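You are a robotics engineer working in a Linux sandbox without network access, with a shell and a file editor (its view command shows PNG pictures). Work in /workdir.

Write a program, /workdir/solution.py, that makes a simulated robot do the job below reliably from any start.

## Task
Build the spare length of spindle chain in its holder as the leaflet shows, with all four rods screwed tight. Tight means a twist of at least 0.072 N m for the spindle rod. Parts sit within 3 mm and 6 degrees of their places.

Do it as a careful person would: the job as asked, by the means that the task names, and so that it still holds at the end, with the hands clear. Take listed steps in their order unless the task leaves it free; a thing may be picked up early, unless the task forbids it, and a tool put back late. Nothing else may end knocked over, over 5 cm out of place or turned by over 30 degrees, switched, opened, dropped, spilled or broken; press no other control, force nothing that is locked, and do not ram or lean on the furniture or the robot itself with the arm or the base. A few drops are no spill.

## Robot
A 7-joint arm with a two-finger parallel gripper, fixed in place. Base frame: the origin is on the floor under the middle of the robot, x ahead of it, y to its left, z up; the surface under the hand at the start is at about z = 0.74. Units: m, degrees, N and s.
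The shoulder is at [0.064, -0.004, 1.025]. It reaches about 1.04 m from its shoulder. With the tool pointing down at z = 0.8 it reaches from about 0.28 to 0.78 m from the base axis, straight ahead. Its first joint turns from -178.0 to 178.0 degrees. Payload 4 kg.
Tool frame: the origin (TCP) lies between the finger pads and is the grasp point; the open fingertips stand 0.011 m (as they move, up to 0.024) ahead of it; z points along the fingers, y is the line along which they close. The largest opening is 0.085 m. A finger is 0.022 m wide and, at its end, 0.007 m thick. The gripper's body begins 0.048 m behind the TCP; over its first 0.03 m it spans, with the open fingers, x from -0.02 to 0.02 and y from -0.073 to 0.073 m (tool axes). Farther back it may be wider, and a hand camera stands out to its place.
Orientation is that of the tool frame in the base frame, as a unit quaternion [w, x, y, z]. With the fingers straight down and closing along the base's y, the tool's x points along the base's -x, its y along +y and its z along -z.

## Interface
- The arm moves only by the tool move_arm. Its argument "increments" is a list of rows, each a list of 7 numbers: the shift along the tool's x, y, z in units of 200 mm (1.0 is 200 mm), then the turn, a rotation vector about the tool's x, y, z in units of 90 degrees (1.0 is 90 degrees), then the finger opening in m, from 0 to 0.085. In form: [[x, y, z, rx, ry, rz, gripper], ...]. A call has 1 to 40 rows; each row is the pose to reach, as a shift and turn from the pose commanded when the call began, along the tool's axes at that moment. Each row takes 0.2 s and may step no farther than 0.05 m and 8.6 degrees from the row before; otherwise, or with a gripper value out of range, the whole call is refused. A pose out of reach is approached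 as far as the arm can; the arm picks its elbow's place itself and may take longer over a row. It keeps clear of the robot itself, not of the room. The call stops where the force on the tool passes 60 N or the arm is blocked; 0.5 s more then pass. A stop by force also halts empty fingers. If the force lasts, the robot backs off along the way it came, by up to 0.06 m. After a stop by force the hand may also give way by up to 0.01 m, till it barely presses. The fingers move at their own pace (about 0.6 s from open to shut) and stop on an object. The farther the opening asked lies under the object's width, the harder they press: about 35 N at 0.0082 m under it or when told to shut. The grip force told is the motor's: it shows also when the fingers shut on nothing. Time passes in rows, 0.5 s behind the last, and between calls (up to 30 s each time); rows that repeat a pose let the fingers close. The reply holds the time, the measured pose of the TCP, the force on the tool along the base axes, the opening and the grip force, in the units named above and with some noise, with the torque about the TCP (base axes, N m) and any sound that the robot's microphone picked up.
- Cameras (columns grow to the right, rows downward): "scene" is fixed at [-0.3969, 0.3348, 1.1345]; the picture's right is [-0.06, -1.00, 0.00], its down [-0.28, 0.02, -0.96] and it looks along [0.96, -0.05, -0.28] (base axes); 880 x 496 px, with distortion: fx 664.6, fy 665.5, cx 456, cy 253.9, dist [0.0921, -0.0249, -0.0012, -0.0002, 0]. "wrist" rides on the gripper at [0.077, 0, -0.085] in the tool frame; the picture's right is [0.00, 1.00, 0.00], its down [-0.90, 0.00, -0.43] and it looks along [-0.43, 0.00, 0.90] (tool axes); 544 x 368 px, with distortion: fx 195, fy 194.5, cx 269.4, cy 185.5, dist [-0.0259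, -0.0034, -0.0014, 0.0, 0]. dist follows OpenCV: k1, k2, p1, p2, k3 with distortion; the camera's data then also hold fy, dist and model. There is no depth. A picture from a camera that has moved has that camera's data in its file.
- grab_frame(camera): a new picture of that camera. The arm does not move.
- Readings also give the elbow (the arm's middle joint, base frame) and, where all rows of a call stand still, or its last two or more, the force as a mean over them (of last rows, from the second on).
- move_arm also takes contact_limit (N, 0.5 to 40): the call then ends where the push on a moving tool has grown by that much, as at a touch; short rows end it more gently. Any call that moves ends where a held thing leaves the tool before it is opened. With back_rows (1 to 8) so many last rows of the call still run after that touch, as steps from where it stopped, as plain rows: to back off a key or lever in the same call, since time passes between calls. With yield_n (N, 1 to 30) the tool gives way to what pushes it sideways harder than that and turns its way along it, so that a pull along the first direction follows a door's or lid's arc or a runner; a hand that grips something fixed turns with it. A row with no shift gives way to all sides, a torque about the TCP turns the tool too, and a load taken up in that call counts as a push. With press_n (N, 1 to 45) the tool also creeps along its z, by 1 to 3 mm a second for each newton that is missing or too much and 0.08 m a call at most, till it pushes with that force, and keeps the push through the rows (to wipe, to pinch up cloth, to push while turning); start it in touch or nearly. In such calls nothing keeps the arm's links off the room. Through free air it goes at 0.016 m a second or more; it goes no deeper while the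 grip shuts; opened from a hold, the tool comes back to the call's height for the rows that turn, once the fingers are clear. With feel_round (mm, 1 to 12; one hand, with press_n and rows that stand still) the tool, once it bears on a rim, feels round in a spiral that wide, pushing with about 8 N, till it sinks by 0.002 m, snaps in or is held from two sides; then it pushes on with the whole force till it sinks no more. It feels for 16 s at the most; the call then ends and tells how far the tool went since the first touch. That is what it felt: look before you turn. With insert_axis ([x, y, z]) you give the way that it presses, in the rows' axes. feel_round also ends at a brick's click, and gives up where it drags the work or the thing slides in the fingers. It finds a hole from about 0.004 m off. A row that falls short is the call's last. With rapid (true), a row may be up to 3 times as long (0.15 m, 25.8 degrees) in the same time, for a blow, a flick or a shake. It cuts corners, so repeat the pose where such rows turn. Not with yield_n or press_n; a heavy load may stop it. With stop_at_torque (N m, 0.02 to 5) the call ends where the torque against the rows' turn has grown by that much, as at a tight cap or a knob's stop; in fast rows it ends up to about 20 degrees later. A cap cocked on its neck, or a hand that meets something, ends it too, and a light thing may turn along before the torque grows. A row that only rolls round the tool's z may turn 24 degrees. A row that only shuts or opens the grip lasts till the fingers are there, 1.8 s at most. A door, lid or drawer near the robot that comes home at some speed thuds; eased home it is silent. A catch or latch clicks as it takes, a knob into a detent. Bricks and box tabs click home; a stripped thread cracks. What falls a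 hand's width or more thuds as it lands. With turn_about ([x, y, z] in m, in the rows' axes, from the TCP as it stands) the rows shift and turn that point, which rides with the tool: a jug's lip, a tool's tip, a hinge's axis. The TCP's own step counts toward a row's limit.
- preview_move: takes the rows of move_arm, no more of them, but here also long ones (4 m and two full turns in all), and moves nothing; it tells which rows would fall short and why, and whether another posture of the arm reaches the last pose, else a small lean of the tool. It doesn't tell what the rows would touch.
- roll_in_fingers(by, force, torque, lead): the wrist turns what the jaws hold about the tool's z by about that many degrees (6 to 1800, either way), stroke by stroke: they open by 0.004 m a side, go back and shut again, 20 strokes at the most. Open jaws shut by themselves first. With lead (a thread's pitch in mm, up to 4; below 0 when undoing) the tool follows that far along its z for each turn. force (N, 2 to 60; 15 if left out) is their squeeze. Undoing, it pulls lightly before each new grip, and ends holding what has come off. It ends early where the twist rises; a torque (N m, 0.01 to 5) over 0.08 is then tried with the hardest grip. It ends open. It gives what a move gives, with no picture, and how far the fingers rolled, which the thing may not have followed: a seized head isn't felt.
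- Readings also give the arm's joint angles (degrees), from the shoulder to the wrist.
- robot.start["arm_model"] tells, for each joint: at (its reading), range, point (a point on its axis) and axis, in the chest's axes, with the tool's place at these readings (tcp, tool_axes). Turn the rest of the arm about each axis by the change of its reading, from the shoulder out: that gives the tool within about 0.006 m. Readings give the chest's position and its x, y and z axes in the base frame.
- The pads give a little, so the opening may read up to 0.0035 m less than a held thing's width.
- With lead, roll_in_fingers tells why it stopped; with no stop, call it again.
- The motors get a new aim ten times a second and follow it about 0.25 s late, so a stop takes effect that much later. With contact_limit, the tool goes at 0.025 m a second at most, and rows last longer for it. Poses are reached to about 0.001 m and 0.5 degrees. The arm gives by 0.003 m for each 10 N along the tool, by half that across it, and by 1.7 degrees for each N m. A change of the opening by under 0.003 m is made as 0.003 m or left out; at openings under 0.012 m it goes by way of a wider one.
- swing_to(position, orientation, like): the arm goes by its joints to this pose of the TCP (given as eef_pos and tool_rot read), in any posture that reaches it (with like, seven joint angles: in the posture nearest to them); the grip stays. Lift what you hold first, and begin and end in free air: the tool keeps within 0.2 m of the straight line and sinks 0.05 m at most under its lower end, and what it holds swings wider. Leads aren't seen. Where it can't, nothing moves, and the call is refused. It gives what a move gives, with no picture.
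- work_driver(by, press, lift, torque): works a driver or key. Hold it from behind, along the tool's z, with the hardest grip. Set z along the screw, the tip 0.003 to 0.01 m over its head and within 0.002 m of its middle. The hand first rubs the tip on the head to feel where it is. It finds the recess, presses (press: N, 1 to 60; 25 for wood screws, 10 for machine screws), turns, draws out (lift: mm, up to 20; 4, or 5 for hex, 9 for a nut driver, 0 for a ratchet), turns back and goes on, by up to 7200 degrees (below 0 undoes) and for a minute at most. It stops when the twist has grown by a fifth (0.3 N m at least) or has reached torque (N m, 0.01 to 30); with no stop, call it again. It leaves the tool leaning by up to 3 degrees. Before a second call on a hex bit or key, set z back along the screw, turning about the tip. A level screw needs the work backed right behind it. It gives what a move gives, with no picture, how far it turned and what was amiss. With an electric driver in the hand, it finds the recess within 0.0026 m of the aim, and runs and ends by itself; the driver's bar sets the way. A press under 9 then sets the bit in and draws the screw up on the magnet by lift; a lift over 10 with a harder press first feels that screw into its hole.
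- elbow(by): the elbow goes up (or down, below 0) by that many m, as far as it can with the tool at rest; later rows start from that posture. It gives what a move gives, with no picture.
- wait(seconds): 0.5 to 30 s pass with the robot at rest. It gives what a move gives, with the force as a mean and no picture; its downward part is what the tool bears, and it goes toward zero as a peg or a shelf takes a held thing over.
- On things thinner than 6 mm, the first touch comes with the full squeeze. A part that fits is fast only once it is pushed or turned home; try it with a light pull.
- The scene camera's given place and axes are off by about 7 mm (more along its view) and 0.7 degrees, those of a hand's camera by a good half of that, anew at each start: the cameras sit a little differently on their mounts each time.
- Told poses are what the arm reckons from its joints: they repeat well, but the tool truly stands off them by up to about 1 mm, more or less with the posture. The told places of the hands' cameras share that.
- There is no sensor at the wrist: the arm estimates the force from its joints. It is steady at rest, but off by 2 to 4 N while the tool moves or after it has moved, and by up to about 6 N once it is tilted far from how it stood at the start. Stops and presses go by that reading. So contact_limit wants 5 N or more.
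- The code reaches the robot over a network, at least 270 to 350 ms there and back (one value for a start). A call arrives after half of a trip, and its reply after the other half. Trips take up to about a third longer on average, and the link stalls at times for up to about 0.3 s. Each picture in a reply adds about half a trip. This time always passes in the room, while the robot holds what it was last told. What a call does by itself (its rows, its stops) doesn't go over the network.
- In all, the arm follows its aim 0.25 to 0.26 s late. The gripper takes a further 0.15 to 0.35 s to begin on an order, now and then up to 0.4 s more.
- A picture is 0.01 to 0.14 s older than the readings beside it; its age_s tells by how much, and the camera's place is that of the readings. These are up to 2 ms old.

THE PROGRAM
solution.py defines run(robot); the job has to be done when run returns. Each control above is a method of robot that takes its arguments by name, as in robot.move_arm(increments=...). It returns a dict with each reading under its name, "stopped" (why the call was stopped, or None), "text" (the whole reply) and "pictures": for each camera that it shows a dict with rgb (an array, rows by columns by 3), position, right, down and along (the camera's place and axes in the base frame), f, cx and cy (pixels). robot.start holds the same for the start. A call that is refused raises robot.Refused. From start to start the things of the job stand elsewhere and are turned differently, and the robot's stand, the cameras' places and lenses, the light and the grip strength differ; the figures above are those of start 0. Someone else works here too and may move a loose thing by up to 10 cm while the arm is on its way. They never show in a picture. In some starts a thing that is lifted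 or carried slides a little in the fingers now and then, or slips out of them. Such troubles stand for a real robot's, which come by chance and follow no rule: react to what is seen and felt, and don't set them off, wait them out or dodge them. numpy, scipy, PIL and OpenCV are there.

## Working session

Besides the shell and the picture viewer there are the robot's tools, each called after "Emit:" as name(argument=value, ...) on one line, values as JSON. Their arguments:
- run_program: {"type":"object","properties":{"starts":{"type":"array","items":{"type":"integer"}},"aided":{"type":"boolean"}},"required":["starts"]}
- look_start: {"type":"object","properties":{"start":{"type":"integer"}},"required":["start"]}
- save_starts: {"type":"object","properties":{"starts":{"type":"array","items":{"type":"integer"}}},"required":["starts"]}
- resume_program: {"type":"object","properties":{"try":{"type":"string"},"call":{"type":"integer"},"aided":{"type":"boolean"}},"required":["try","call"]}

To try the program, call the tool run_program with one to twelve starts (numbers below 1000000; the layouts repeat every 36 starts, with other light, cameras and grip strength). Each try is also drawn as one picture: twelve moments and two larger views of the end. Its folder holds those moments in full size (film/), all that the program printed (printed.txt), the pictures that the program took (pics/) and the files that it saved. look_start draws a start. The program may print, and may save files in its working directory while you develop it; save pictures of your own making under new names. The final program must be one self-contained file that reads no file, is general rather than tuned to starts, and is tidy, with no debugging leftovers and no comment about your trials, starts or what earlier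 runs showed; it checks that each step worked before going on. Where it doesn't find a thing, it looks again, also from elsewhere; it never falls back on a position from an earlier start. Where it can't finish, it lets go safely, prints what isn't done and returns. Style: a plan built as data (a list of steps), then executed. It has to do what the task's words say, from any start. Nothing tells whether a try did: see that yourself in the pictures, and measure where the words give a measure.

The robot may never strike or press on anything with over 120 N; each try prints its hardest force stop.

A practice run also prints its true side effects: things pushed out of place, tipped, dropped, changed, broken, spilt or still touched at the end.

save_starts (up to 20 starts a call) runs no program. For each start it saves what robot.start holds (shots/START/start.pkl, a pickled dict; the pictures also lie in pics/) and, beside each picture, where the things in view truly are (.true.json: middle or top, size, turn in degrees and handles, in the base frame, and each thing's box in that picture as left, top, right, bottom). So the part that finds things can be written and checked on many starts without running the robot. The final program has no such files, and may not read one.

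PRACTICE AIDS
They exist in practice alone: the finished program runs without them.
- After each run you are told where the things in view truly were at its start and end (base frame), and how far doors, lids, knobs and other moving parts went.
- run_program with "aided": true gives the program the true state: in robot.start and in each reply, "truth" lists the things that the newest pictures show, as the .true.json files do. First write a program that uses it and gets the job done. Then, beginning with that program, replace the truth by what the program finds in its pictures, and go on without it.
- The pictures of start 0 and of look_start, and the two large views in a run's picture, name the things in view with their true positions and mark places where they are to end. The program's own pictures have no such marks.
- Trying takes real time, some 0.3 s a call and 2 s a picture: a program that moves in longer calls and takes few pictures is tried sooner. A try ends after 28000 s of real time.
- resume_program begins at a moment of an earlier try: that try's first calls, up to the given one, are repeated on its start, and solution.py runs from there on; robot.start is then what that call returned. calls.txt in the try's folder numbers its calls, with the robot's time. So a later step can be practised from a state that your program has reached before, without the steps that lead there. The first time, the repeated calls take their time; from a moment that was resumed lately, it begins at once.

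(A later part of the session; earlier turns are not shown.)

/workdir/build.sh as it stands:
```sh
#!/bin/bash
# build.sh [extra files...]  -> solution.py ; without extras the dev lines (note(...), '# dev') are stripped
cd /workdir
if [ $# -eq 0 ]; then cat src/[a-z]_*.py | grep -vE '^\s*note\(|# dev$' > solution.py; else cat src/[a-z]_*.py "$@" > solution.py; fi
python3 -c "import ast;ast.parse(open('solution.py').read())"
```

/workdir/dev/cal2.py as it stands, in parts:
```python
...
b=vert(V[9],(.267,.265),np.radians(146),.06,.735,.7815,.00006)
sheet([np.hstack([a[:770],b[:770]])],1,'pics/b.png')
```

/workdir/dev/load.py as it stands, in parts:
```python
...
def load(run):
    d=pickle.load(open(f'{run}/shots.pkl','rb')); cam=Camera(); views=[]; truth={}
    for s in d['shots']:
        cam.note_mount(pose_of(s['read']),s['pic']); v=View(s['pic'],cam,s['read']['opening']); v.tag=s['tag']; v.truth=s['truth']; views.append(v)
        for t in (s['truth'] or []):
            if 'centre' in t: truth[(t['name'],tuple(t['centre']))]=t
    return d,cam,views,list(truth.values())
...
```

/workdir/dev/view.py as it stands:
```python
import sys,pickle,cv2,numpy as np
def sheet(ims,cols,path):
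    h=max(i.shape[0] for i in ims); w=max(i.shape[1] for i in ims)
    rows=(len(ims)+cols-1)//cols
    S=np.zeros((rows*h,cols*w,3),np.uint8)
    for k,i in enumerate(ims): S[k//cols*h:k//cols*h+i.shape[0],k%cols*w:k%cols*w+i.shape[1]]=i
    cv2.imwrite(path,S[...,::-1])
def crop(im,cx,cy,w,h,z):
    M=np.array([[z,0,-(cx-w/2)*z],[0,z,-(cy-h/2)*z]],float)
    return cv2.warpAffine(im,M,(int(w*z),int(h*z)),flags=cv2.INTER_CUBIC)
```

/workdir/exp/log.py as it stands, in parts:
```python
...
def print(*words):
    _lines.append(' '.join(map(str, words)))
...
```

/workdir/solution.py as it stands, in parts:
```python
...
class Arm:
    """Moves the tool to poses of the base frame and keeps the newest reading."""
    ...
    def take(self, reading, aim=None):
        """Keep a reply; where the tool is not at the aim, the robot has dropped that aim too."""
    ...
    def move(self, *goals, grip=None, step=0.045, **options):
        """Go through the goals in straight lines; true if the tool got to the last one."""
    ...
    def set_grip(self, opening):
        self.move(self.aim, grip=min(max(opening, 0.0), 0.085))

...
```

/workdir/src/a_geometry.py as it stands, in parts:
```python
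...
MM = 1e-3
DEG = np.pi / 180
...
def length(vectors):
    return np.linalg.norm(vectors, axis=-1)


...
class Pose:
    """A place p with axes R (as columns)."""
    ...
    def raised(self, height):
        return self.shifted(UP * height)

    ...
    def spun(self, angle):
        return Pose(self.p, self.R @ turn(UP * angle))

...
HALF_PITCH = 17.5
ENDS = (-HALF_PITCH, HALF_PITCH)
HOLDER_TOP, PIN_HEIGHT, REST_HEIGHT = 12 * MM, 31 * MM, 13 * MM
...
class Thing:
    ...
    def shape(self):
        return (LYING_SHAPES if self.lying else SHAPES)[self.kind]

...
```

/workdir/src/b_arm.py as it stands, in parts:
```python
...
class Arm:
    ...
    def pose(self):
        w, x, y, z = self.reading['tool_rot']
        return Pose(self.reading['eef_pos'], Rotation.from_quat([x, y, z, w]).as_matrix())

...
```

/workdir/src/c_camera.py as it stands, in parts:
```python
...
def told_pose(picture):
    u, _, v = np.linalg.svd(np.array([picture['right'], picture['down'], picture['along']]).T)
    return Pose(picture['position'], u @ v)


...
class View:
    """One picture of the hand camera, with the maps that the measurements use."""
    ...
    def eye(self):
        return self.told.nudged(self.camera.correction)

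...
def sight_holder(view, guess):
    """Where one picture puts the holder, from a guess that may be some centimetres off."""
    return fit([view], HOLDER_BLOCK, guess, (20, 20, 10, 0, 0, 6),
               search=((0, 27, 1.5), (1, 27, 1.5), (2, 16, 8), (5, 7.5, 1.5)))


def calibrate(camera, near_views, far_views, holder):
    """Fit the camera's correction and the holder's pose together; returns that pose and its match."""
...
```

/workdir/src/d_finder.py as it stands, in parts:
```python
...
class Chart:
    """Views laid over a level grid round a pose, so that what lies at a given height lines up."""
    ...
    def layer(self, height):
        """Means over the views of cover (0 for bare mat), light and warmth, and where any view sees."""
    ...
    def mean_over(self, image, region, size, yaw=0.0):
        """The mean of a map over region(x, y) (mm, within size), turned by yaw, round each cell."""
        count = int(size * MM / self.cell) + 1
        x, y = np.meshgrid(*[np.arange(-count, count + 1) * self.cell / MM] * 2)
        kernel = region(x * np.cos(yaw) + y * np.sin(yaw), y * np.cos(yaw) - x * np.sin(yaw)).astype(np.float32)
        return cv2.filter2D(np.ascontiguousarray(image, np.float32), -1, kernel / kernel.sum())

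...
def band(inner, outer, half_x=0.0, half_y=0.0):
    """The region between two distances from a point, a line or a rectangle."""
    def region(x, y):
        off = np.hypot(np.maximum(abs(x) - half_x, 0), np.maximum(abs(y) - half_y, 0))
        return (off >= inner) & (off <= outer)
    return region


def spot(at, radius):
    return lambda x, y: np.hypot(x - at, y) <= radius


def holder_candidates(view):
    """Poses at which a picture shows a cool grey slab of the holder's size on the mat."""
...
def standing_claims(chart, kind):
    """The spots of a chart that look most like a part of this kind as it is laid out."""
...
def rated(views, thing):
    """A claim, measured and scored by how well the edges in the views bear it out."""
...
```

```bash
cd /workdir/dev && cat load.py base.py | head -120; cat ../exp/log.py
```

```text
import sys,pickle,json,time,glob; sys.path.insert(0,'/workdir')
from solution import *
from view import *
from builtins import print
PARTS=('inner link','pin link','steel bush','outer plate','spindle collar','spindle rod')
def pose_of(read):
    w,x,y,z=read['tool_rot']; return Pose(read['eef_pos'],Rotation.from_quat([x,y,z,w]).as_matrix())
def load(run):
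    d=pickle.load(open(f'{run}/shots.pkl','rb')); cam=Camera(); views=[]; truth={}
    for s in d['shots']:
        cam.note_mount(pose_of(s['read']),s['pic']); v=View(s['pic'],cam,s['read']['opening']); v.tag=s['tag']; v.truth=s['truth']; views.append(v)
        for t in (s['truth'] or []):
            if 'centre' in t: truth[(t['name'],tuple(t['centre']))]=t
    return d,cam,views,list(truth.values())
def true_holder(truth):
    rods=[t for t in truth if t['name']=='spindle rod']; rack=upright(np.mean([t['centre'] for t in rods],0),rods[0]['yaw']*DEG)
    return rack, upright(rack.out([.215,.0703,0]),rack.yaw).at_height(.752)
import pickle, time
import numpy as np
from scipy.spatial.transform import Rotation as Rot
def quat_mat(q): return Rot.from_quat([q[1],q[2],q[3],q[0]]).as_matrix()
def down(yaw,tilt=0.):
    c,s=np.cos(np.radians(yaw)),np.sin(np.radians(yaw))
    R=np.array([[c,s,0],[s,-c,0],[0,0,-1.]])
    return R@Rot.from_euler('y',tilt,degrees=True).as_matrix()
def tip(w): return .011+np.sqrt(.0575**2-(w/2-.0055)**2)-.044
class Arm:
    def __init__(s,robot):
        s.r=robot; s.last=robot.start; s.grip=float(min(.085,robot.start['opening'])); s.shots=[]
        s.sync()
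    def sync(s):
        s.p=np.array(s.last['eef_pos']); s.R=quat_mat(s.last['tool_rot'])
    def log(s,tag,p=None):
        L=s.last; e=np.array(L['eef_pos'])-(s.p if p is None else p)
        extra=[l for l in L['text'].split('\n') if not l.startswith(('time_s','eef_pos','tool_rot','ft_force','torque:','opening','finger_force','joint','elbow','chest'))]
        print(tag,L['eef_pos'],'err',(e*1000).round(1),'F',L['ft_force'],'T',L['torque'],'op',L['opening'],L['finger_force'],'j7',L['joint angles'][6],'t',L['time_s'],*extra)
    def go(s,p,R=None,grip=None,step=.045,hold=0,tag='go',**kw):
        R=s.R if R is None else R
        if grip is not None: s.grip=grip
        d=s.R.T@(np.array(p)-s.p); w=Rot.from_matrix(s.R.T@R).as_rotvec()
        n=int(max(1,np.ceil(np.linalg.norm(d)/step),np.ceil(np.degrees(np.linalg.norm(w))/8.4)))
        rows=[[*(d*k/n/.2),*(w*k/n/(np.pi/2)),s.grip] for k in list(range(1,n+1))+[n]*hold]
        s.last=s.r.move_arm(increments=[[float(x) for x in r] for r in rows],**kw)
        s.p=np.array(p,float); s.R=R
        if tag: s.log(tag)
        if s.last['stopped'] or np.linalg.norm(np.array(s.last['eef_pos'])-s.p)>.002: s.sync()
        return s.last
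    def settle(s,p,R,tol=.0004):
        p=np.array(p); s.go(p,R,tag=None)
        for k in range(5):
            e=p-s.last['eef_pos']
            if np.linalg.norm(e[:2])<tol and abs(e[2])<.0006: break
            s.go(s.p+.8*e,tag=None)
        s.log('settle%d'%k,p)
    def snap(s,cam='wrist',tag=''):
        r=s.r.grab_frame(camera=cam); r['read']=s.last; r['tag']=tag; s.shots.append(r); return r
    def save(s): pickle.dump(s.shots,open('shots.pkl','wb'))


import pickle, traceback
_run = run
_print, _lines, _state = print, [], {}
def print(*words):
    _lines.append(' '.join(map(str, words)))
class Logged:
    def __init__(s, robot): s.r, s.start, s.Refused, s.shots, s.last, s.n, s.tag = robot, robot.start, robot.Refused, [], robot.start, 0, ''
    def __getattr__(s, name):
        def call(**kw):
            r = _state.get('hook', lambda s, name, kw: getattr(s.r, name)(**kw))(s, name, kw); s.n += 1
            if name == 'grab_frame' and len(s.shots) < 260:
                load = s.job.hands and s.job.hands.load
                s.shots.append(dict(tag=s.tag, n=s.n, pic=r['pictures'][kw['camera']], truth=r.get('truth'), load=load and (load.kind, load.pose.p, load.pose.R),
                                    read={k: v for k, v in s.last.items() if k not in ('pictures', 'truth')}))
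            elif 'eef_pos' in r:
                s.last = r
                if r['stopped'] and ('contact_limit' not in kw or 'left' in r['stopped']) and name == 'move_arm' or 'sound' in r['text'] or 'reach' in r['text'] or name == 'swing_to':
                    print('  !', s.n, name, r['stopped'], [l for l in r['text'].split('\n') if 'sound' in l or 'reach' in l], r['joint angles'])
            return r
        return call
def note(*words):
    robot = _state['robot']
    if words[0] == 'STEP': robot.tag = str(words[1])
    def f(w):
        if isinstance(w, Pose): return '[%s|%s]' % (' '.join('%.1f' % v for v in w.p / MM), ' '.join('%.1f' % v for v in rotvec(w.R) / DEG))
        return '%.4g' % w if isinstance(w, float) else str(w)
    print('' if words[0] == 'STEP' else '  ', robot.n, *map(f, words))
_init = Job.__init__
def _init2(self, robot):
    _init(self, robot); robot.job = self
Job.__init__ = _init2
def run(robot):
    r = _state['robot'] = Logged(robot)
    try:
        _state.get('main', _run)(r)
    except Exception:
        print(traceback.format_exc()[-900:].replace('\n ', '\n'))
    job = r.job
    pickle.dump(dict(shots=r.shots, start=robot.start), open('shots.pkl', 'wb'))
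    if job.bench:
        h = job.bench.holder
        pickle.dump((job.eyes.camera.correction, h.p, h.R), open('cal.pkl', 'wb'))
    open('log.txt', 'w').write('\n'.join(_lines) + '\n')
    _print('\n'.join([l[:120] for l in _lines if l[:1] not in ' '][-14:]))
```

View /workdir/runs/032_start364135/film.png

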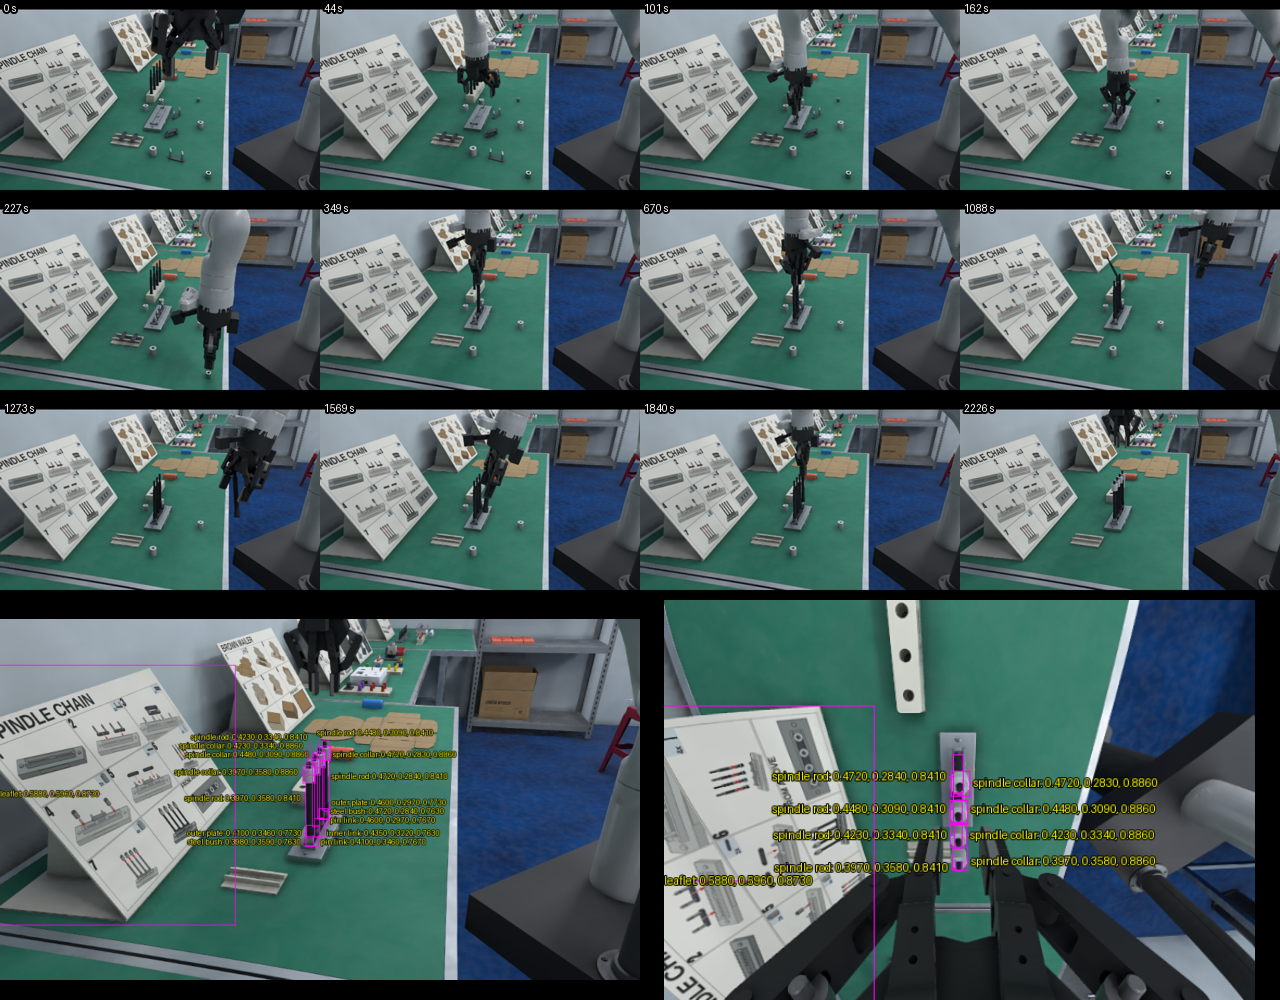

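```bash
cd /workdir/dev && python3 - <<'EOF'
import cv2,numpy as np
ns=[367,383,420,438,450,466,468,475,487,540,546,549,551,553,564,592]
ims=[]
for n in ns:
    im=cv2.imread(f'../runs/032_start364135/pics/{n:03d}_wrist.png'); im=cv2.resize(im,None,fx=.75,fy=.75,interpolation=cv2.INTER_AREA); cv2.putText(im,str(n),(4,16),0,.55,(0,255,255),2); ims.append(im)
cv2.imwrite('pics/a.png',np.vstack([np.hstack(ims[i:i+4]) for i in range(0,16,4)]))
EOF
awk '$1>=335 && $1<=700' ../runs/032_start364135/calls.txt | awk '{printf "%s:%s:%s ", $1,int($2),substr($4,1,4)}' | fold -w 220 | head -30
```

```text
335:1071:grab 336:1073:move 337:1074:grab 338:1076:move 339:1077:grab 340:1078:move 341:1079:grab 342:1081:move 343:1081:grab 344:1083:move 345:1083:grab 346:1085:move 347:1085:grab 348:1088:move 349:1088:grab 350:1090:m
ove 351:1090:grab 352:1093:move 353:1093:grab 354:1096:move 355:1096:grab 356:1099:move 357:1099:grab 358:1101:move 359:1101:grab 360:1103:move 361:1104:grab 362:1106:move 363:1106:grab 364:1108:move 365:1108:grab 366:11
10:move 367:1110:grab 368:1113:move 369:1113:grab 370:1115:move 371:1116:grab 372:1118:move 373:1118:grab 374:1133:move 375:1136:move 376:1137:move 377:1138:move 378:1139:move 379:1140:move 380:1143:move 381:1144:move 38
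2:1146:move 383:1150:move 384:1151:move 385:1152:move 386:1154:move 387:1159:move 388:1159:grab 389:1161:move 390:1161:grab 391:1163:move 392:1163:grab 393:1166:move 394:1166:grab 395:1169:move 396:1169:grab 397:1171:mov
e 398:1172:grab 399:1174:move 400:1174:grab 401:1177:move 402:1177:grab 403:1185:move 404:1189:move 405:1190:move 406:1191:move 407:1192:move 408:1193:move 409:1196:move 410:1197:move 411:1198:move 412:1204:move 413:1204
:grab 414:1209:move 415:1209:grab 416:1213:move 417:1213:grab 418:1226:move 419:1228:move 420:1228:grab 421:1232:move 422:1232:grab 423:1236:move 424:1236:grab 425:1246:move 426:1247:move 427:1251:move 428:1251:grab 429:
1254:move 430:1254:grab 431:1256:move 432:1257:grab 433:1259:move 434:1259:grab 435:1261:move 436:1261:grab 437:1264:move 438:1264:grab 439:1266:move 440:1266:grab 441:1268:move 442:1269:grab 443:1270:move 444:1271:grab 
445:1273:move 446:1273:grab 447:1275:move 448:1275:grab 449:1278:move 450:1278:grab 451:1280:move 452:1281:grab 453:1283:move 454:1283:grab 455:1286:move 456:1286:grab 457:1288:move 458:1289:grab 459:1291:move 460:1291:g
rab 461:1294:move 462:1294:grab 463:1297:move 464:1297:grab 465:1300:move 466:1300:grab 467:1302:move 468:1302:grab 469:1304:move 470:1305:grab 471:1307:move 472:1307:grab 473:1323:move 474:1327:move 475:1328:move 476:13
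30:move 477:1331:move 478:1332:move 479:1335:move 480:1336:move 481:1337:move 482:1342:move 483:1342:grab 484:1346:move 485:1347:grab 486:1350:move 487:1351:grab 488:1364:move 489:1364:grab 490:1368:move 491:1368:grab 49
2:1372:move 493:1372:grab 494:1385:move 495:1388:move 496:1388:grab 497:1392:move 498:1392:grab 499:1397:move 500:1397:grab 501:1409:move 502:1410:move 503:1413:move 504:1413:grab 505:1415:move 506:1415:grab 507:1417:mov
e 508:1418:grab 509:1420:move 510:1420:grab 511:1422:move 512:1422:grab 513:1425:move 514:1425:grab 515:1427:move 516:1427:grab 517:1430:move 518:1430:grab 519:1440:move 520:1444:move 521:1445:move 522:1446:move 523:1447
:move 524:1448:move 525:1451:move 526:1452:move 527:1454:move 528:1459:move 529:1459:grab 530:1463:move 531:1463:grab 532:1467:move 533:1467:grab 534:1480:move 535:1482:move 536:1482:grab 537:1486:move 538:1486:grab 539:
1490:move 540:1490:grab 541:1503:move 542:1506:move 543:1506:grab 544:1510:move 545:1511:grab 546:1514:move 547:1515:grab 548:1524:move 549:1525:move 550:1528:move 551:1529:grab 552:1531:move 553:1532:grab 554:1534:move 
555:1534:grab 556:1536:move 557:1536:grab 558:1538:move 559:1539:grab 560:1541:move 561:1542:grab 562:1544:move 563:1544:grab 564:1546:move 565:1546:grab 566:1548:move 567:1548:grab 568:1550:move 569:1550:grab 570:1553:m
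ove 571:1553:grab 572:1556:move 573:1556:grab 574:1558:move 575:1558:grab 576:1561:move 577:1561:grab 578:1563:move 579:1564:grab 580:1566:move 581:1567:grab 582:1568:move 583:1569:grab 584:1571:move 585:1571:grab 586:15
73:move 587:1573:grab 588:1575:move 589:1576:grab 590:1578:move 591:1579:grab 592:1580:move 593:1581:grab 594:1583:move 595:1583:grab 596:1598:move 597:1601:move 598:1602:move 599:1603:move 600:1604:move 601:1605:move 60
2:1608:move 603:1609:move 604:1610:move 605:1615:move 606:1615:grab 607:1619:move 608:1619:grab 609:1623:move 610:1623:grab 611:1634:move 612:1637:move 613:1637:grab 614:1641:move 615:1642:grab 616:1645:move 617:1646:gra
b 618:1657:move 619:1660:move 620:1660:grab 621:1664:move 622:1664:grab 623:1668:move 624:1668:grab 625:1682:move 626:1683:move 627:1686:move 628:1686:grab 629:1689:move 630:1689:grab 631:1691:move 632:1691:grab 633:1693
:move 634:1693:grab 635:1695:move 636:1696:grab 637:1698:move 638:1699:grab 639:1700:move 640:1701:grab 641:1703:move 642:1703:grab 643:1712:move 644:1716:move 645:1717:move 646:1718:move 647:1721:move 648:1722:move 649:
1723:move 650:1728:move 651:1728:grab 652:1732:move 653:1732:grab 654:1736:move 655:1737:grab 656:1747:move 657:1749:move 658:1750:grab 659:1754:move 660:1754:grab 661:1758:move 662:1759:grab 663:1771:move 664:1772:grab 
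665:1773:move 666:1776:move 667:1777:move 668:1778:move 669:1781:move 670:1786:move 671:1787:move 672:1788:move 673:1789:move 674:1792:move 675:1792:grab 676:1794:move 677:1799:move 678:1800:move 679:1802:move 680:1803:m
ove 681:1807:move 682:1812:move 683:1813:move 684:1814:move 685:1815:move 686:1819:move 687:1820:grab 688:1821:move 689:1822:move 690:1823:move 691:1824:move 692:1827:move 693:1828:move 694:1829:move 695:1832:move 696:18
32:grab 697:1833:move 698:1834:move 699:1835:move 700:1836:move 
```

View /workdir/dev/pics/a.png

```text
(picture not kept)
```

```bash
cd /workdir && awk '$1>=290 && $1<=335' runs/032_start364135/calls.txt | awk '{printf "%s:%s:%s ", $1,int($2),substr($4,1,4)}' | fold -w 220; echo; python3 - <<'EOF'
import glob,re
g=[l.split()[0] for l in open('runs/032_start364135/calls.txt') if 'grab' in l]
p=[f.split('/')[-1][:3] for f in sorted(glob.glob('runs/032_start364135/pics/*_wrist.png'))][1:]
print(len(g),len(p)); print(' '.join(f'{a}={b}' for a,b in zip(g,p) if 290<int(a)<700))
EOF
```

```text
290:826:move 291:828:move 292:828:grab 293:830:move 294:831:move 295:833:move 296:833:grab 297:834:move 298:835:move 299:837:move 300:839:move 301:841:move 302:842:move 303:905:roll 304:976:roll 305:1014:roll 306:1018:mo
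ve 307:1019:move 308:1020:move 309:1021:move 310:1033:roll 311:1034:move 312:1036:move 313:1037:move 314:1038:move 315:1041:move 316:1042:move 317:1043:move 318:1048:move 319:1048:grab 320:1050:move 321:1051:move 322:105
2:move 323:1054:move 324:1056:move 325:1057:move 326:1058:move 327:1059:move 328:1063:move 329:1064:grab 330:1066:move 331:1067:grab 332:1069:move 333:1069:grab 334:1071:move 335:1071:grab 
194 194
292=337 296=341 319=367 329=377 331=379 333=381 335=383 337=385 339=387 341=389 343=391 345=393 347=395 349=398 351=400 353=402 355=404 357=406 359=408 361=410 363=412 365=414 367=416 369=418 371=420 373=422 388=438 390=440 392=442 394=444 396=446 398=448 400=450 402=452 413=463 415=466 417=468 420=471 422=473 424=475 428=479 430=481 432=483 434=485 436=487 438=489 440=491 442=493 444=495 446=498 448=500 450=502 452=504 454=506 456=508 458=510 460=512 462=514 464=516 466=518 468=520 470=522 472=524 483=536 485=538 487=540 489=542 491=544 493=546 496=549 498=551 500=553 504=558 506=560 508=562 510=564 512=566 514=568 516=570 518=572 529=583 531=585 533=587 536=590 538=592 540=595 543=598 545=600 547=602 551=606 553=608 555=610 557=612 559=614 561=616 563=618 565=620 567=622 569=624 571=626 573=628 575=630 577=632 579=634 581=636 583=639 585=641 587=643 589=645 591=647 593=649 595=651 606=662 608=664 610=666 613=669 615=671 617=673 620=677 622=679 624=681 628=685 630=687 632=689 634=691 636=693 638=695 640=697 642=699 651=708 653=710 655=712 658=716 660=718 662=720 664=722 675=733 687=745 696=754
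```

```bash
cd /workdir/dev && python3 - <<'EOF'
import cv2,numpy as np,json
ns=[367,377,381,383,400,402,418,420,651,662,664,666,685,708,710,712,716,718,720,722]
ims=[]
for n in ns:
    im=cv2.imread(f'../runs/032_start364135/pics/{n:03d}_wrist.png'); im=cv2.resize(im,None,fx=.75,fy=.75,interpolation=cv2.INTER_AREA); cv2.putText(im,str(n),(4,16),0,.55,(0,255,255),2); ims.append(im)
    print(n,json.load(open(f'../runs/032_start364135/pics/{n:03d}_wrist.json'))['position'])
cv2.imwrite('pics/a.png',np.vstack([np.hstack(ims[i:i+4]) for i in range(0,20,4)]))
a=[cv2.imread(f'../runs/032_start364135/film/{f}.png') for f in ('07_1088s','08_1273s','09_1569s')]
print(a[0].shape)
cv2.imwrite('pics/b.png',np.hstack([cv2.resize(x[40:300,230:560],None,fx=1.6,fy=1.6,interpolation=cv2.INTER_CUBIC) for x in a]))
EOF
```

```text
367 [0.7598, 0.1879, 1.0002]
377 [0.2909, 0.5953, 1.0517]
381 [0.5692, 0.3108, 1.052]
383 [0.7096, 0.1706, 1.0511]
400 [0.434, 0.035, 1.0515]
402 [0.573, -0.1049, 1.0515]
418 [0.5272, 0.4112, 1.0514]
420 [0.6677, 0.2683, 1.0518]
651 [0.8077, 0.1269, 1.0514]
662 [0.1646, 0.2128, 0.9614]
664 [0.2732, 0.212, 0.9617]
666 [0.2611, 0.115, 0.9542]
685 [0.2885, 0.5956, 1.0516]
708 [0.1494, 0.2476, 0.9674]
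710 [0.2579, 0.2628, 0.9669]
712 [0.259, 0.1647, 0.9792]
716 [0.4492, 0.2711, 0.942]
718 [0.551, 0.2343, 0.9017]
720 [0.5082, 0.1468, 0.9133]
722 [0.584, 0.1951, 0.8963]
(400, 640, 3)
```

View /workdir/dev/pics/a.png

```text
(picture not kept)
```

View /workdir/dev/pics/b.png

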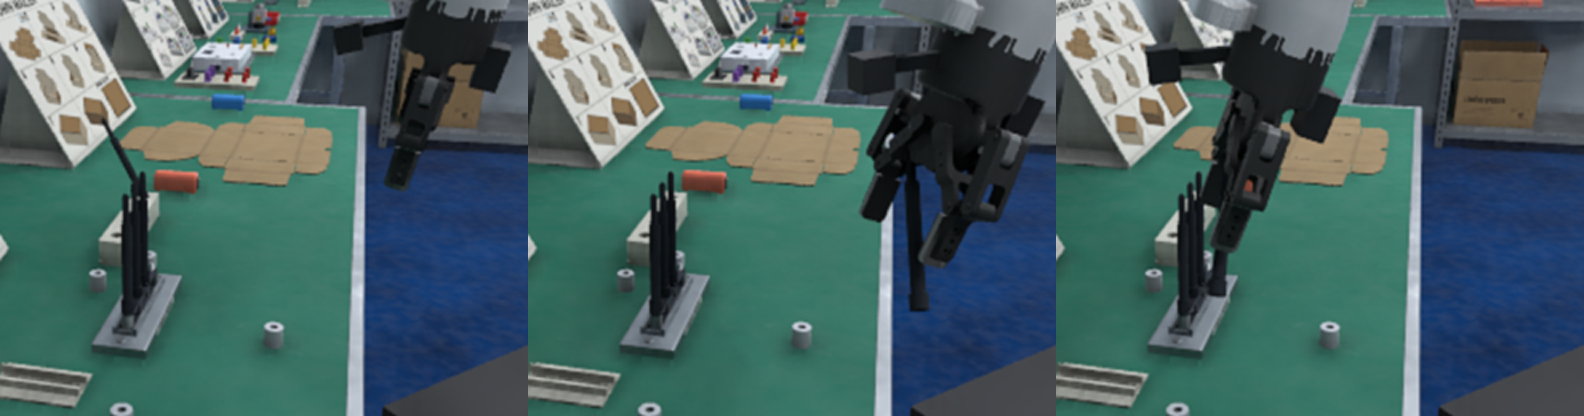

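```bash
cd /workdir/dev && cat > pics_of.py <<'EOF'
"""pics_of.py run lo hi : list call=picture ; pics_of.py run - n... : sheet of these pictures"""
import sys,glob,cv2,numpy as np,json
run=glob.glob(f'/workdir/runs/{sys.argv[1]}*')[0]
calls=[l.split() for l in open(run+'/calls.txt')]
g=[c for c in calls if 'grab' in c[3]]; p=[f.split('/')[-1][:3] for f in sorted(glob.glob(run+'/pics/*_wrist.png'))][1:]
if sys.argv[2]!='-':
    print(' '.join(f'{c[0]}@{float(c[1]):.0f}s={b}' for c,b in zip(g,p) if int(sys.argv[2])<=int(c[0])<=int(sys.argv[3])))
else:
    ims=[]
    for n in sys.argv[3:]:
        im=cv2.imread(f'{run}/pics/{int(n):03d}_wrist.png'); im=cv2.resize(im,None,fx=.75,fy=.75,interpolation=cv2.INTER_AREA); cv2.putText(im,n,(4,16),0,.55,(0,255,255),2); ims.append(im)
    while len(ims)%4: ims.append(0*ims[0])
    cv2.imwrite('/workdir/dev/pics/a.png',np.vstack([np.hstack(ims[i:i+4]) for i in range(0,len(ims),4)]))
EOF
python3 pics_of.py 032_start870952 0 520; echo; python3 pics_of.py 032_start383001 0 200; grep -n -i -B1 -A3 "plate\|slip" ../runs/032_start870952/printed.txt | head
```

```text
2@6s=003 4@10s=005 6@13s=008 8@15s=010 10@18s=012 12@21s=015 14@24s=018 16@27s=020 18@29s=023 21@34s=027 23@37s=029 25@40s=032 27@43s=034 29@46s=037 31@76s=040 38@85s=048 41@90s=052 56@117s=071 63@126s=079 66@131s=082 80@153s=099 87@162s=107 90@167s=111 111@200s=135 118@209s=143 121@214s=146 132@235s=159 136@242s=163 139@246s=167 155@274s=185 161@281s=191 164@285s=194 183@313s=215 185@316s=217 187@318s=219 189@321s=221 191@324s=224 193@327s=226 195@330s=228 197@332s=230 208@364s=242 210@368s=245 212@372s=247 215@389s=251 217@393s=253 219@397s=255 222@416s=259 224@420s=261 226@424s=263 229@439s=267 231@442s=269 233@445s=271 235@447s=273 237@452s=275 239@455s=277 241@457s=279 243@460s=282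 245@462s=284 247@465s=286 249@467s=288 251@470s=290 253@473s=292 255@476s=294 257@478s=296 259@481s=298 261@484s=301 263@486s=303 265@489s=305 267@492s=307 269@495s=309 271@497s=311 273@500s=313 275@524s=316 282@533s=323 285@537s=326 300@572s=342 307@581s=349 313@590s=356 315@594s=358 317@596s=360 319@598s=362 321@602s=364 323@605s=366 325@607s=368 327@609s=370 329@625s=373 335@635s=379 338@640s=382 369@871s=416 379@886s=427 381@889s=429 383@892s=431 385@894s=433 387@897s=435 389@900s=437 391@902s=439 393@905s=441 395@920s=443 404@933s=453 407@937s=456 433@1167s=485 442@1181s=494 448@1188s=500 477@1416s=532 483@1426s=538 489@1433s=544 516@1656s=573

2@6s=003 4@10s=005 6@14s=008 8@16s=011 10@19s=013 12@22s=016 14@24s=018 16@26s=020 18@30s=023 21@35s=027 23@38s=030 25@41s=032 27@44s=035 29@47s=037 31@78s=040 38@87s=048 41@91s=052 56@117s=070 67@133s=084 69@136s=086 71@140s=088 73@143s=091 75@146s=093 77@149s=095 79@152s=098 81@154s=100 83@177s=103 90@186s=110 93@191s=114 109@220s=132 115@228s=139 119@237s=143 151@285s=179 155@292s=183 158@297s=186 196@354s=228
1:outer plate at +35 mm: no such part is to be seen within reach
2:outer plate at +35 mm: no such part is to be seen within reach
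3:spindle rod at -52.5 mm: the part slipped out of the fingers
4:spindle rod at -17.5 mm: the part slipped out of the fingers
5-The chain is built and its rods are tight.
```

```bash
cd /workdir/dev && python3 pics_of.py 032_start870952 - 3 5 8 23 185 215 217 232 242 251 259 263 316 323 326 349
```

```text
[ WARN:0@0.067] global loadsave.cpp:275 findDecoder imread_('/workdir/runs/032_start870952/pics/232_wrist.png'): can't open/read file: check file path/integrity
Traceback (most recent call last):
  File "/workdir/dev/pics_of.py", line 11, in <module>
    im=cv2.imread(f'{run}/pics/{int(n):03d}_wrist.png'); im=cv2.resize(im,None,fx=.75,fy=.75,interpolation=cv2.INTER_AREA); cv2.putText(im,n,(4,16),0,.55,(0,255,255),2); ims.append(im)
                                                            ~~~~~~~~~~^^^^^^^^^^^^^^^^^^^^^^^^^^^^^^^^^^^^^^^^^^^^^^^^^^^^
cv2.error: OpenCV(4.12.0) /io/opencv/modules/imgproc/src/resize.cpp:4208: error: (-215:Assertion failed) !ssize.empty() in function 'resize'
```

View /workdir/dev/pics/a.png

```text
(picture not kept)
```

```bash
cd /workdir/dev && python3 pics_of.py 032_start870952 - 3 5 8 23 185 215 217 228 242 251 259 263 316 323 326 349
```

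```text
(no output)
```

View /workdir/dev/pics/a.png

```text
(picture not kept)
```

```bash
cd /workdir/dev && cat > t_replay.py <<'EOF'
from t_mem import *
import pickle,os
def bearings(run):
    P=pics(run); cam=camera(); V=[View(p,cam,.085) for p in P[:15]]
    f=f'/tmp/{run}.pkl'
    near,far=[V[1]]+V[10:15],V[2:10]
    if os.path.exists(f):
        cam.correction,p,R=pickle.load(open(f,'rb')); holder=Pose(p,R)
    else:
        g=min(holder_candidates(V[1]),key=lambda h:length((h.p-V[1].eye.p)[:2])); holder,m=sight_holder(V[1],g)
        holder=holder.spun(np.pi*(holder.R[:,1]@holder.p<0))
        holder,m=calibrate(cam,near,far,holder); print('cal',m)
        pickle.dump((cam.correction,holder.p,holder.R),open(f,'wb'))
    return P,cam,holder,near,far
def views_of(P,cam,lo,hi,opening=.085): return [View(p,cam,opening) for p in P if lo<=p['n']<=hi]
EOF
cat > t_tmp.py <<'EOF'
from t_replay import *
P,cam,holder,near,far=bearings('032_start870952')
surface=holder.raised(-HOLDER_TOP)
for name,views in (('first',near+far),('second',views_of(P,cam,215,230)),('wide',views_of(P,cam,267,313))):
    chart=Chart(views,surface,.5,.32,1.25*MM); print(name,len(views))
    for c in standing_claims(chart,'outer plate'):
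        s=c.score; t=rated(views,c); print('  ',np.round(t.middle,4),round(t.pose.yaw/DEG),'claim %.2f rated %.2f'%(s,t.score))
    for spot_ in ([.472,.43],[.508,.429]):
        at=np.unravel_index(length(chart.points[...,:2]-spot_).argmin(),chart.points.shape[:2])
        cover,light,warmth,seen=chart.layer(REST_HEIGHT+3*MM)
        yaw=0
        mean=lambda im,reg: chart.mean_over(im,reg,32,yaw)
        def contrast(image, inner, half_x):
            sides = [mean(image, lambda x, y: (abs(x) < half_x) & (abs(y - a) < 2)) for a in (-11, 11)]
            return np.minimum(*sides) - mean(image, inner)
        holes = np.mean([mean(light, spot(x, 2)) for x in ENDS], 0) - mean(light, band(0, 5, 7))
        print('  at',spot_,'light %.2f holes %.2f warm %.2f cover %.2f'%tuple(float(v[at]) for v in (contrast(light, band(0, 6, HALF_PITCH), 24),holes,contrast(warmth, band(0, 5, 7), 12),mean(cover, band(9, 13, 7)))))
    r,c=at; im=np.hstack([np.clip(v[r-50:r+50,c-50:c+50],0,1) for v in (cover,light*.4+.5,warmth*2+.5)])
    cv2.imwrite(f'pics/{name}.png',cv2.resize(im*255,None,fx=3,fy=3))
cv2.imwrite('pics/a.png',np.vstack([cv2.imread(f'pics/{n}.png') for n in ('first','second','wide')]))
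EOF
python3 t_tmp.py
```

```text
cal 0.9435089961501985
first 14
   [ 0.1768 -0.0952  0.755 ] -90 claim 0.75 rated 0.12
   [0.1766 0.1947 0.755 ] -90 claim 0.66 rated 0.09
   [0.1766 0.0812 0.755 ] -90 claim 0.57 rated 0.09
   [ 0.1768 -0.0752  0.755 ] -90 claim 0.49 rated 0.09
   [0.1769 0.1602 0.755 ] -91 claim 0.48 rated 0.06
   [ 0.1769 -0.0606  0.755 ] -90 claim 0.47 rated 0.09
   [0.1766 0.0447 0.755 ] -90 claim 0.47 rated 0.08
   [ 0.1766 -0.0272  0.755 ] -89 claim 0.46 rated 0.08
   [0.5067 0.4288 0.755 ] -85 claim 0.44 rated 0.63
  at [0.472, 0.43] light 0.39 holes 0.26 warm 0.25 cover 0.99
  at [0.508, 0.429] light 0.36 holes 0.14 warm 0.22 cover 0.99
second 8
   [ 0.1762 -0.0999  0.755 ] -90 claim 0.79 rated 0.13
   [0.179 0.173 0.755] -99 claim 0.76 rated 0.09
   [ 0.1763 -0.0024  0.755 ] -89 claim 0.51 rated 0.08
   [0.1761 0.1104 0.755 ] -90 claim 0.50 rated 0.09
   [0.1762 0.0361 0.755 ] -90 claim 0.49 rated 0.08
   [0.1762 0.0768 0.755 ] -90 claim 0.46 rated 0.09
   [ 0.1762 -0.0666  0.755 ] -90 claim 0.45 rated 0.08
   [ 0.1762 -0.034   0.755 ] -90 claim 0.43 rated 0.08
   [0.4972 0.0494 0.755 ] -76 claim 0.36 rated 0.07
  at [0.472, 0.43] light 0.36 holes 0.19 warm 0.22 cover 1.00
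  at [0.508, 0.429] light -0.02 holes 0.06 warm -0.00 cover 1.00
wide 23
   [ 0.1783 -0.0842  0.755 ] -91 claim 0.48 rated 0.07
   [0.1786 0.0496 0.755 ] -90 claim 0.43 rated 0.06
   [0.1793 0.1771 0.755 ] -90 claim 0.42 rated 0.05
   [0.4707 0.4299 0.755 ] -90 claim 0.36 rated 0.55
   [0.1794 0.1064 0.755 ] -90 claim 0.35 rated 0.07
   [0.1757 0.0044 0.755 ] -78 claim 0.31 rated 0.06
   [0.1777 0.0689 0.755 ] -96 claim 0.30 rated 0.05
   [ 0.1765 -0.016   0.755 ] -78 claim 0.24 rated 0.05
   [0.4712 0.2622 0.755 ] -88 claim 0.17 rated 0.06
  at [0.472, 0.43] light 0.39 holes 0.22 warm 0.22 cover 1.00
  at [0.508, 0.429] light -0.02 holes 0.06 warm -0.00 cover 0.99[ WARN:0@12.122] global loadsave.cpp:1063 imwrite_ Unsupported depth image for selected encoder is fallbacked to CV_8U.
```

View /workdir/dev/pics/a.png

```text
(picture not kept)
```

```bash
cd /workdir && ls -t exp | head -20; cat dev/t_stock.py; for f in $(ls -t exp/*.py | head -4); do echo "=== $f"; [ $f != exp/log.py ] && cat $f; done; ls runs/*/shots.pkl | wc -l; cat /tmp/ed.py
```

```text
drops.py
log.py
capture.py
collect.py
from t_rod import *
WANT=Counter(s.kind for s in PLAN)
for run in sys.argv[1:]:
    r=glob.glob(f'runs/{run}')[0]
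    d=pickle.load(open(r+'/shots.pkl','rb')); c,p,R=pickle.load(open(r+'/cal.pkl','rb')); cam=Camera(); cam.correction=c; h=Pose(p,R)
    for s in d['shots']: cam.note_mount(pose_of(s['read']),s['pic'])
    first=[s for s in d['shots'] if s['tag']=='']; views=[View(s['pic'],cam,s['read']['opening']) for s in first]
    truth=list({(t['name'],tuple(t['centre'])):t for s in first for t in s['truth'] or [] if t['name'] in PARTS}.values())
    t0=time.time(); b=Bench(h,views[1:9]); b.take_stock(views,WANT); t1=time.time()-t0
    bad=[(t.kind,round(t.score,2)) for t in b.loose if truth and min(length(t.pose.p[:2]-u['centre'][:2]) for u in truth if u['name']==t.kind)>.004]
    class R: start=d['start']
    arm=Arm(R); o=[]; low=min(t.score for t in b.loose); n=len(b.loose)
    for step in PLAN:
        k=step.kind
        G=[g for g in (best_grasp(arm,b,t) for t in b.loose if t.kind==k) if g]
        if not G: o.append(k+' NONE'); continue
        g=max(G,key=lambda g:g.merit-0.02*length(g.thing.pose.p-h.p))
        ob=b.obstacles(but=g.thing); ob=ob[ob[:,2]>g.thing.pose.p[2]+MM]; room=min(clearance(ob,g.tool.raised(z),g.opening) for z in (0,LOOK_HEIGHT))
        if room<4*MM: o.append('%s w%.0f t%.0f r%.1f'%(k,g.width/MM,g.tool.lean/DEG,room/MM))
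        b.loose.remove(g.thing); b.built.append(Thing(k,h@step.seat))
    print(run,n,'low %.2f'%low,bad,'%.0fs'%t1,o,flush=True)
=== exp/drops.py

def true_things(robot, kind):
    return [(t['centre'], t['yaw'], t['tilt']) for t in robot.seen.values() if t['name'] == kind]
def _hook(s, name, kw):
    r = getattr(s.r, name)(**kw)
    if name == 'grab_frame':
        s.seen.update({(t['name'], tuple(t['centre'])): t for t in r.get('truth') or [] if 'centre' in t})
    return r
def drop_main(robot):
    robot.seen = {}
    job = Job(robot)
    job.persist('bearings', job.get_bearings, 3)
    arm, hands, bench = job.arm, job.hands, job.bench
    rng = np.random.default_rng(int(abs(bench.holder.p[0]) * 1e6))
    for kind in ('steel bush', 'spindle collar', 'inner link', 'pin link', 'outer plate', 'spindle rod'):
        step = [s for s in PLAN if s.kind == kind][0]
        note('STEP', kind)
        try:
            hands.fetch(kind)
            seat = job.best_seat(step) or step.seat
            hover = (bench.holder @ seat @ hands.load.pose.inverse()).raised(step.rise + HOVER)
            poses = [arm.aim]
            for goal in route(arm, bench.obstacles(), hover, hands.load):
                poses += arm.way(poses[-1], goal, 0.02)
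            outside = [i for i, p in enumerate(poses) if (abs(bench.holder.into((p @ hands.load.pose).p)[:2]) > HOLDER_HALF + 0.025).any()]
            at = poses[max(1, int(rng.choice(outside[len(outside) // 2:] or [1])))]
            arm.go(*poses[1:poses.index(at) + 1])
            if kind != 'outer plate' and kind != 'spindle rod':
                arm.move(at.raised(0.02))
                arm.move(arm.aim.nudged([0, 0, 0, *( (50 * DEG, 0) if kind == 'inner link' else (0, 50 * DEG)), 0]))
            elif kind == 'spindle rod':
                arm.move(arm.aim.nudged([0, 0, 0, 0, rng.choice([-8, 8]) * DEG, 0]))
            where = (arm.pose @ hands.load.pose).p
            hands.release(6 * MM)
            robot.wait(seconds=1)
            arm.move(Pose(arm.aim.p + UP * 0.03, at.R))
        except Trouble as trouble:
            print('set-up failed', kind, trouble); hands.load = None; job.persist('look', lambda a: job.recover(step, 1), 1); continue
        others = [t.pose.p for t in bench.loose]
        def again(attempt):
            robot.seen = {}
            before = [t.pose.p for t in bench.loose]
            job.recover(step, attempt + 1)
            note('dropped at', np.round(where, 3), 'true', true_things(robot, kind))
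            if not hands.load:
                if sum(t.kind == kind for t in bench.loose) < kinds(job.to_do)[kind]:
                    raise Trouble('not found')
                thing = min((t for t in bench.loose if t.kind == kind), key=lambda t: (not t.fallen, min(length(t.pose.p - p) for p in others + [UP]) < .01))
                grasp = hands.plan_grasp(thing)
                hands.pick(hands.plan_grasp(hands.stand_up(thing)) if grasp and grasp.rough else grasp)
            hands.put_down()
        print(kind, 'RECOVERED' if job.persist(kind, again, 4) else 'LOST')
_state['main'], _state['hook'] = drop_main, _hook
=== exp/log.py
=== exp/capture.py


def run(robot):
    arm=Arm(robot); arm.grip=0.0
    H=Pose([0.46955896470882663, 0.28647130771913504, 0.7518394832993259],[[0.7069059192295587, 0.7073075861025476, 0.0], [-0.7073075861025475, 0.7069059192295587, 0.0], [0.0, 0.0, 1.0]])
    pin=H.out([-.0525,0,0]); R=hand_axes(arm.pose.yaw); 
    for off in (3.6,3.0,2.5,2.0,1.5,1.0,0):
        g=Pose(pin-R[:,0]*off*MM,R).at_height(.9145)
        arm.go(arm.aim.at_height(.9145)); arm.settle(g)
        t=arm.lower(arm.aim.at_height(.899))
        r=robot.grab_frame(camera='wrist')
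        rod=[(x['centre'],x['tilt']) for x in r['truth'] if x['name']=='spindle rod' and x['centre'][2]>.83]
        print(off,t,(g.into(arm.pose.p)/MM).round(1),arm.pose.p[2],arm.reading['ft_force'],rod,[l for l in arm.reading['text'].split('\n') if 'ound' in l])
        if rod[0][0][2]<.8485: break
    for k in range(3):
        arm.go(arm.aim.raised(.004)); r=robot.grab_frame(camera='wrist')
        print('up',arm.pose.p[2],arm.reading['ft_force'],[(x['name'],x['centre'][2],x['tilt']) for x in r['truth'] if 'centre' in x and length((x['centre']-pin)[:2])<.06])
=== exp/collect.py
import pickle
def run(robot):
    arm, camera, shots = Arm(robot), Camera(), []
    def look(tag):
        r = robot.grab_frame(camera='wrist'); pic = r['pictures']['wrist']
        shots.append(dict(tag=tag, pic=pic, truth=r.get('truth'), read={k: v for k, v in arm.reading.items() if k not in ('pictures', 'truth')}))
        camera.note_mount(arm.pose, pic)
        return View(pic, camera, arm.opening)
    pic = robot.start['pictures']['wrist']; camera.note_mount(arm.pose, pic)
    holder = holder_candidates(View(pic, camera, arm.opening))[0]
    def viewpoint(spot, z, yaw, tilts):
        spot = np.array(spot)
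        for pull in np.arange(0, 0.4, 0.02):
            for tilt in tilts:
                R = hand_axes(yaw, tilt * DEG)
                way = (arm.shoulder - spot) * [1, 1, 0]; way /= length(way)
                pose = Pose(spot + way * pull * (1 if length((arm.shoulder - spot)[:2]) > 0.4 else -1) - R @ camera.mount.p, R).at_height(z)
                if arm.reaches(pose): return pose
    out = arm.bearing(holder.p)
    arm.go(viewpoint(holder.p, 0.95, out, (15, 25)))
    view = look('high')
    c = min(holder_candidates(view), key=lambda c: length(c.p - holder.p))
    holder, match = sight_holder(view, c)
    
    if holder.R[:, 1] @ (holder.p - arm.shoulder) < 0: holder = holder @ upright((0, 0, 0), np.pi)
    for across, alongs in ((0.09, (-0.3, -0.1, 0.1, 0.3)), (-0.11, (0.3, 0.1, -0.1, -0.3))):
        for along in alongs:
            spot = holder.out([along, across, 0])
            pose = viewpoint(spot, 0.93, arm.bearing(spot), (20, 30, 10, 0))
            if not arm.move(pose): print('short', along, across, pose.p.round(3), arm.reading['joint angles'])
            look('survey')
    arm.go(Pose(holder.p, hand_axes(out)).at_height(0.93))
    for yaw, tilt in ((90, 0), (45, 25), (0, 0), (-45, -12), (-90, 10)):
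        pose = Pose(holder.p, hand_axes(out + yaw * DEG, tilt * DEG)).at_height(0.85)
        if not (arm.reaches(pose) and arm.move(pose)): print('short', yaw, tilt, arm.reaches(pose), arm.reading['joint angles'])
        look('close')
    pickle.dump(dict(shots=shots, start=robot.start), open('shots.pkl', 'wb'))
97
def sub(path, old, new):
    path='/workdir/'+path; s=open(path).read(); assert s.count(old)==1,(path,old,s.count(old)); open(path,'w').write(s.replace(old,new))
def between(path, a, b, new):
    path='/workdir/'+path; s=open(path).read(); i=s.index(a); j=s.index(b,i) if b else len(s); open(path,'w').write(s[:i]+new+s[j:])
```

```bash
cd /workdir && cp solution.py backup/solution_v9_final.py && cat > exp/slip_probe.py <<'EOF'


def run(robot):
    arm = Arm(robot)
    def show(tag):
        r = robot.grab_frame(camera='wrist')
        print(tag, arm.reading['stopped'], arm.pose.p.round(4), 'opening', arm.opening, 'grip', arm.reading['finger_force'],
              [(t['centre'], t['tilt']) for t in r['truth'] if t['name'] == 'spindle rod' and length((np.array(t['centre']) - arm.pose.p)[:2]) < .08])
    show('start')
    arm.take(robot.wait(seconds=1)); show('waited')
    arm.set_grip(arm.opening + 6 * MM); show('opened')
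    arm.take(robot.wait(seconds=1)); show('waited')
    arm.move(arm.aim.raised(.045)); show('raised')
EOF
./build.sh exp/slip_probe.py
```

```text
(no output)
```

Emit:
resume_program(try="032_start364135", call=324, aided=true)

```text
start 364135: the program ran to its end; ended at 1064 s after 9 calls; force stops 0; side effects: none; picture: runs/033_start364135/film.png
truly, at the start (base frame, m): inner link middle [0.318, 0.342, 0.748], turned -90.0 degrees; pin link middle [0.413, 0.258, 0.755], turned 109.0 degrees; steel bush middle [0.473, 0.108, 0.748], turned -31.0 degrees; outer plate middle [0.348, 0.461, 0.754], turned -45.0 degrees; pin link middle [0.209, 0.397, 0.755], turned -143.0 degrees; steel bush middle [0.106, 0.368, 0.748], turned -13.0 degrees; outer plate middle [0.376, 0.486, 0.754], turned -42.0 degrees; spindle collar middle [0.262, 0.441, 0.751], turned -157.0 degrees; spindle collar middle [0.534, 0.252, 0.751], turned 125.0 degrees; spindle collar middle [0.52, 0.332, 0.751], turned 79.0 degrees; spindle collar middle [0.306, 0.232, 0.751], turned -71.0 degrees; spindle rod middle [0.585, 0.27, 0.811], turned 135.0 degrees; spindle rod middle [0.619, 0.236, 0.811], turned 135.0 degrees; spindle rod middle [0.653, 0.202, 0.811], turned 135.0 degrees; spindle rod middle [0.687, 0.168, 0.811], turned 135.0 degrees; good cover middle [0.071, 0.82, 0.863], turned -72.0 degrees
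truly, at the end (base frame, m): inner link middle [0.435, 0.322, 0.763], turned 136.0 degrees; pin link middle [0.46, 0.297, 0.767], turned 133.0 degrees; steel bush middle [0.398, 0.359, 0.763], turned 91.0 degrees; outer plate middle [0.41, 0.346, 0.773], turned -44.0 degrees; pin link middle [0.41, 0.346, 0.767], turned 136.0 degrees; steel bush middle [0.471, 0.284, 0.763], turned -116.0 degrees; outer plate middle [0.46, 0.297, 0.773], turned -46.0 degrees; spindle collar middle [0.262, 0.441, 0.751], turned -157.0 degrees; spindle collar middle [0.534, 0.252, 0.751], turned 125.0 degrees; spindle collar middle [0.52, 0.332, 0.751], turned 79.0 degrees; spindle collar middle [0.306, 0.232, 0.751], turned -71.0 degrees; spindle rod middle [0.397, 0.359, 0.841], turned 146.0 degrees; spindle rod middle [0.422, 0.334, 0.841], turned 145.0 degrees; spindle rod middle [0.448, 0.309, 0.841], turned 143.0 degrees; spindle rod middle [0.687, 0.168, 0.811], turned 135.0 degrees; sample cover middle [0.767, 0.06, 0.755], turned 45.0 degrees
start None [0.6859 0.1682 0.8716] opening 0.0067 grip 42.0 [([0.687, 0.169, 0.812], 0)]
waited None [0.6859 0.1682 0.8716] opening 0.0067 grip 42.6 [([0.687, 0.169, 0.812], 0)]
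opened None [0.6859 0.1682 0.8716] opening 0.0129 grip 0.2 [([0.687, 0.168, 0.812], 0)]
waited None [0.6859 0.1682 0.8716] opening 0.0129 grip 0.1 [([0.687, 0.168, 0.811], 0)]
raised None [0.6856 0.1681 0.9171] opening 0.0129 grip 0.0 [([0.687, 0.168, 0.811], 0)]
```

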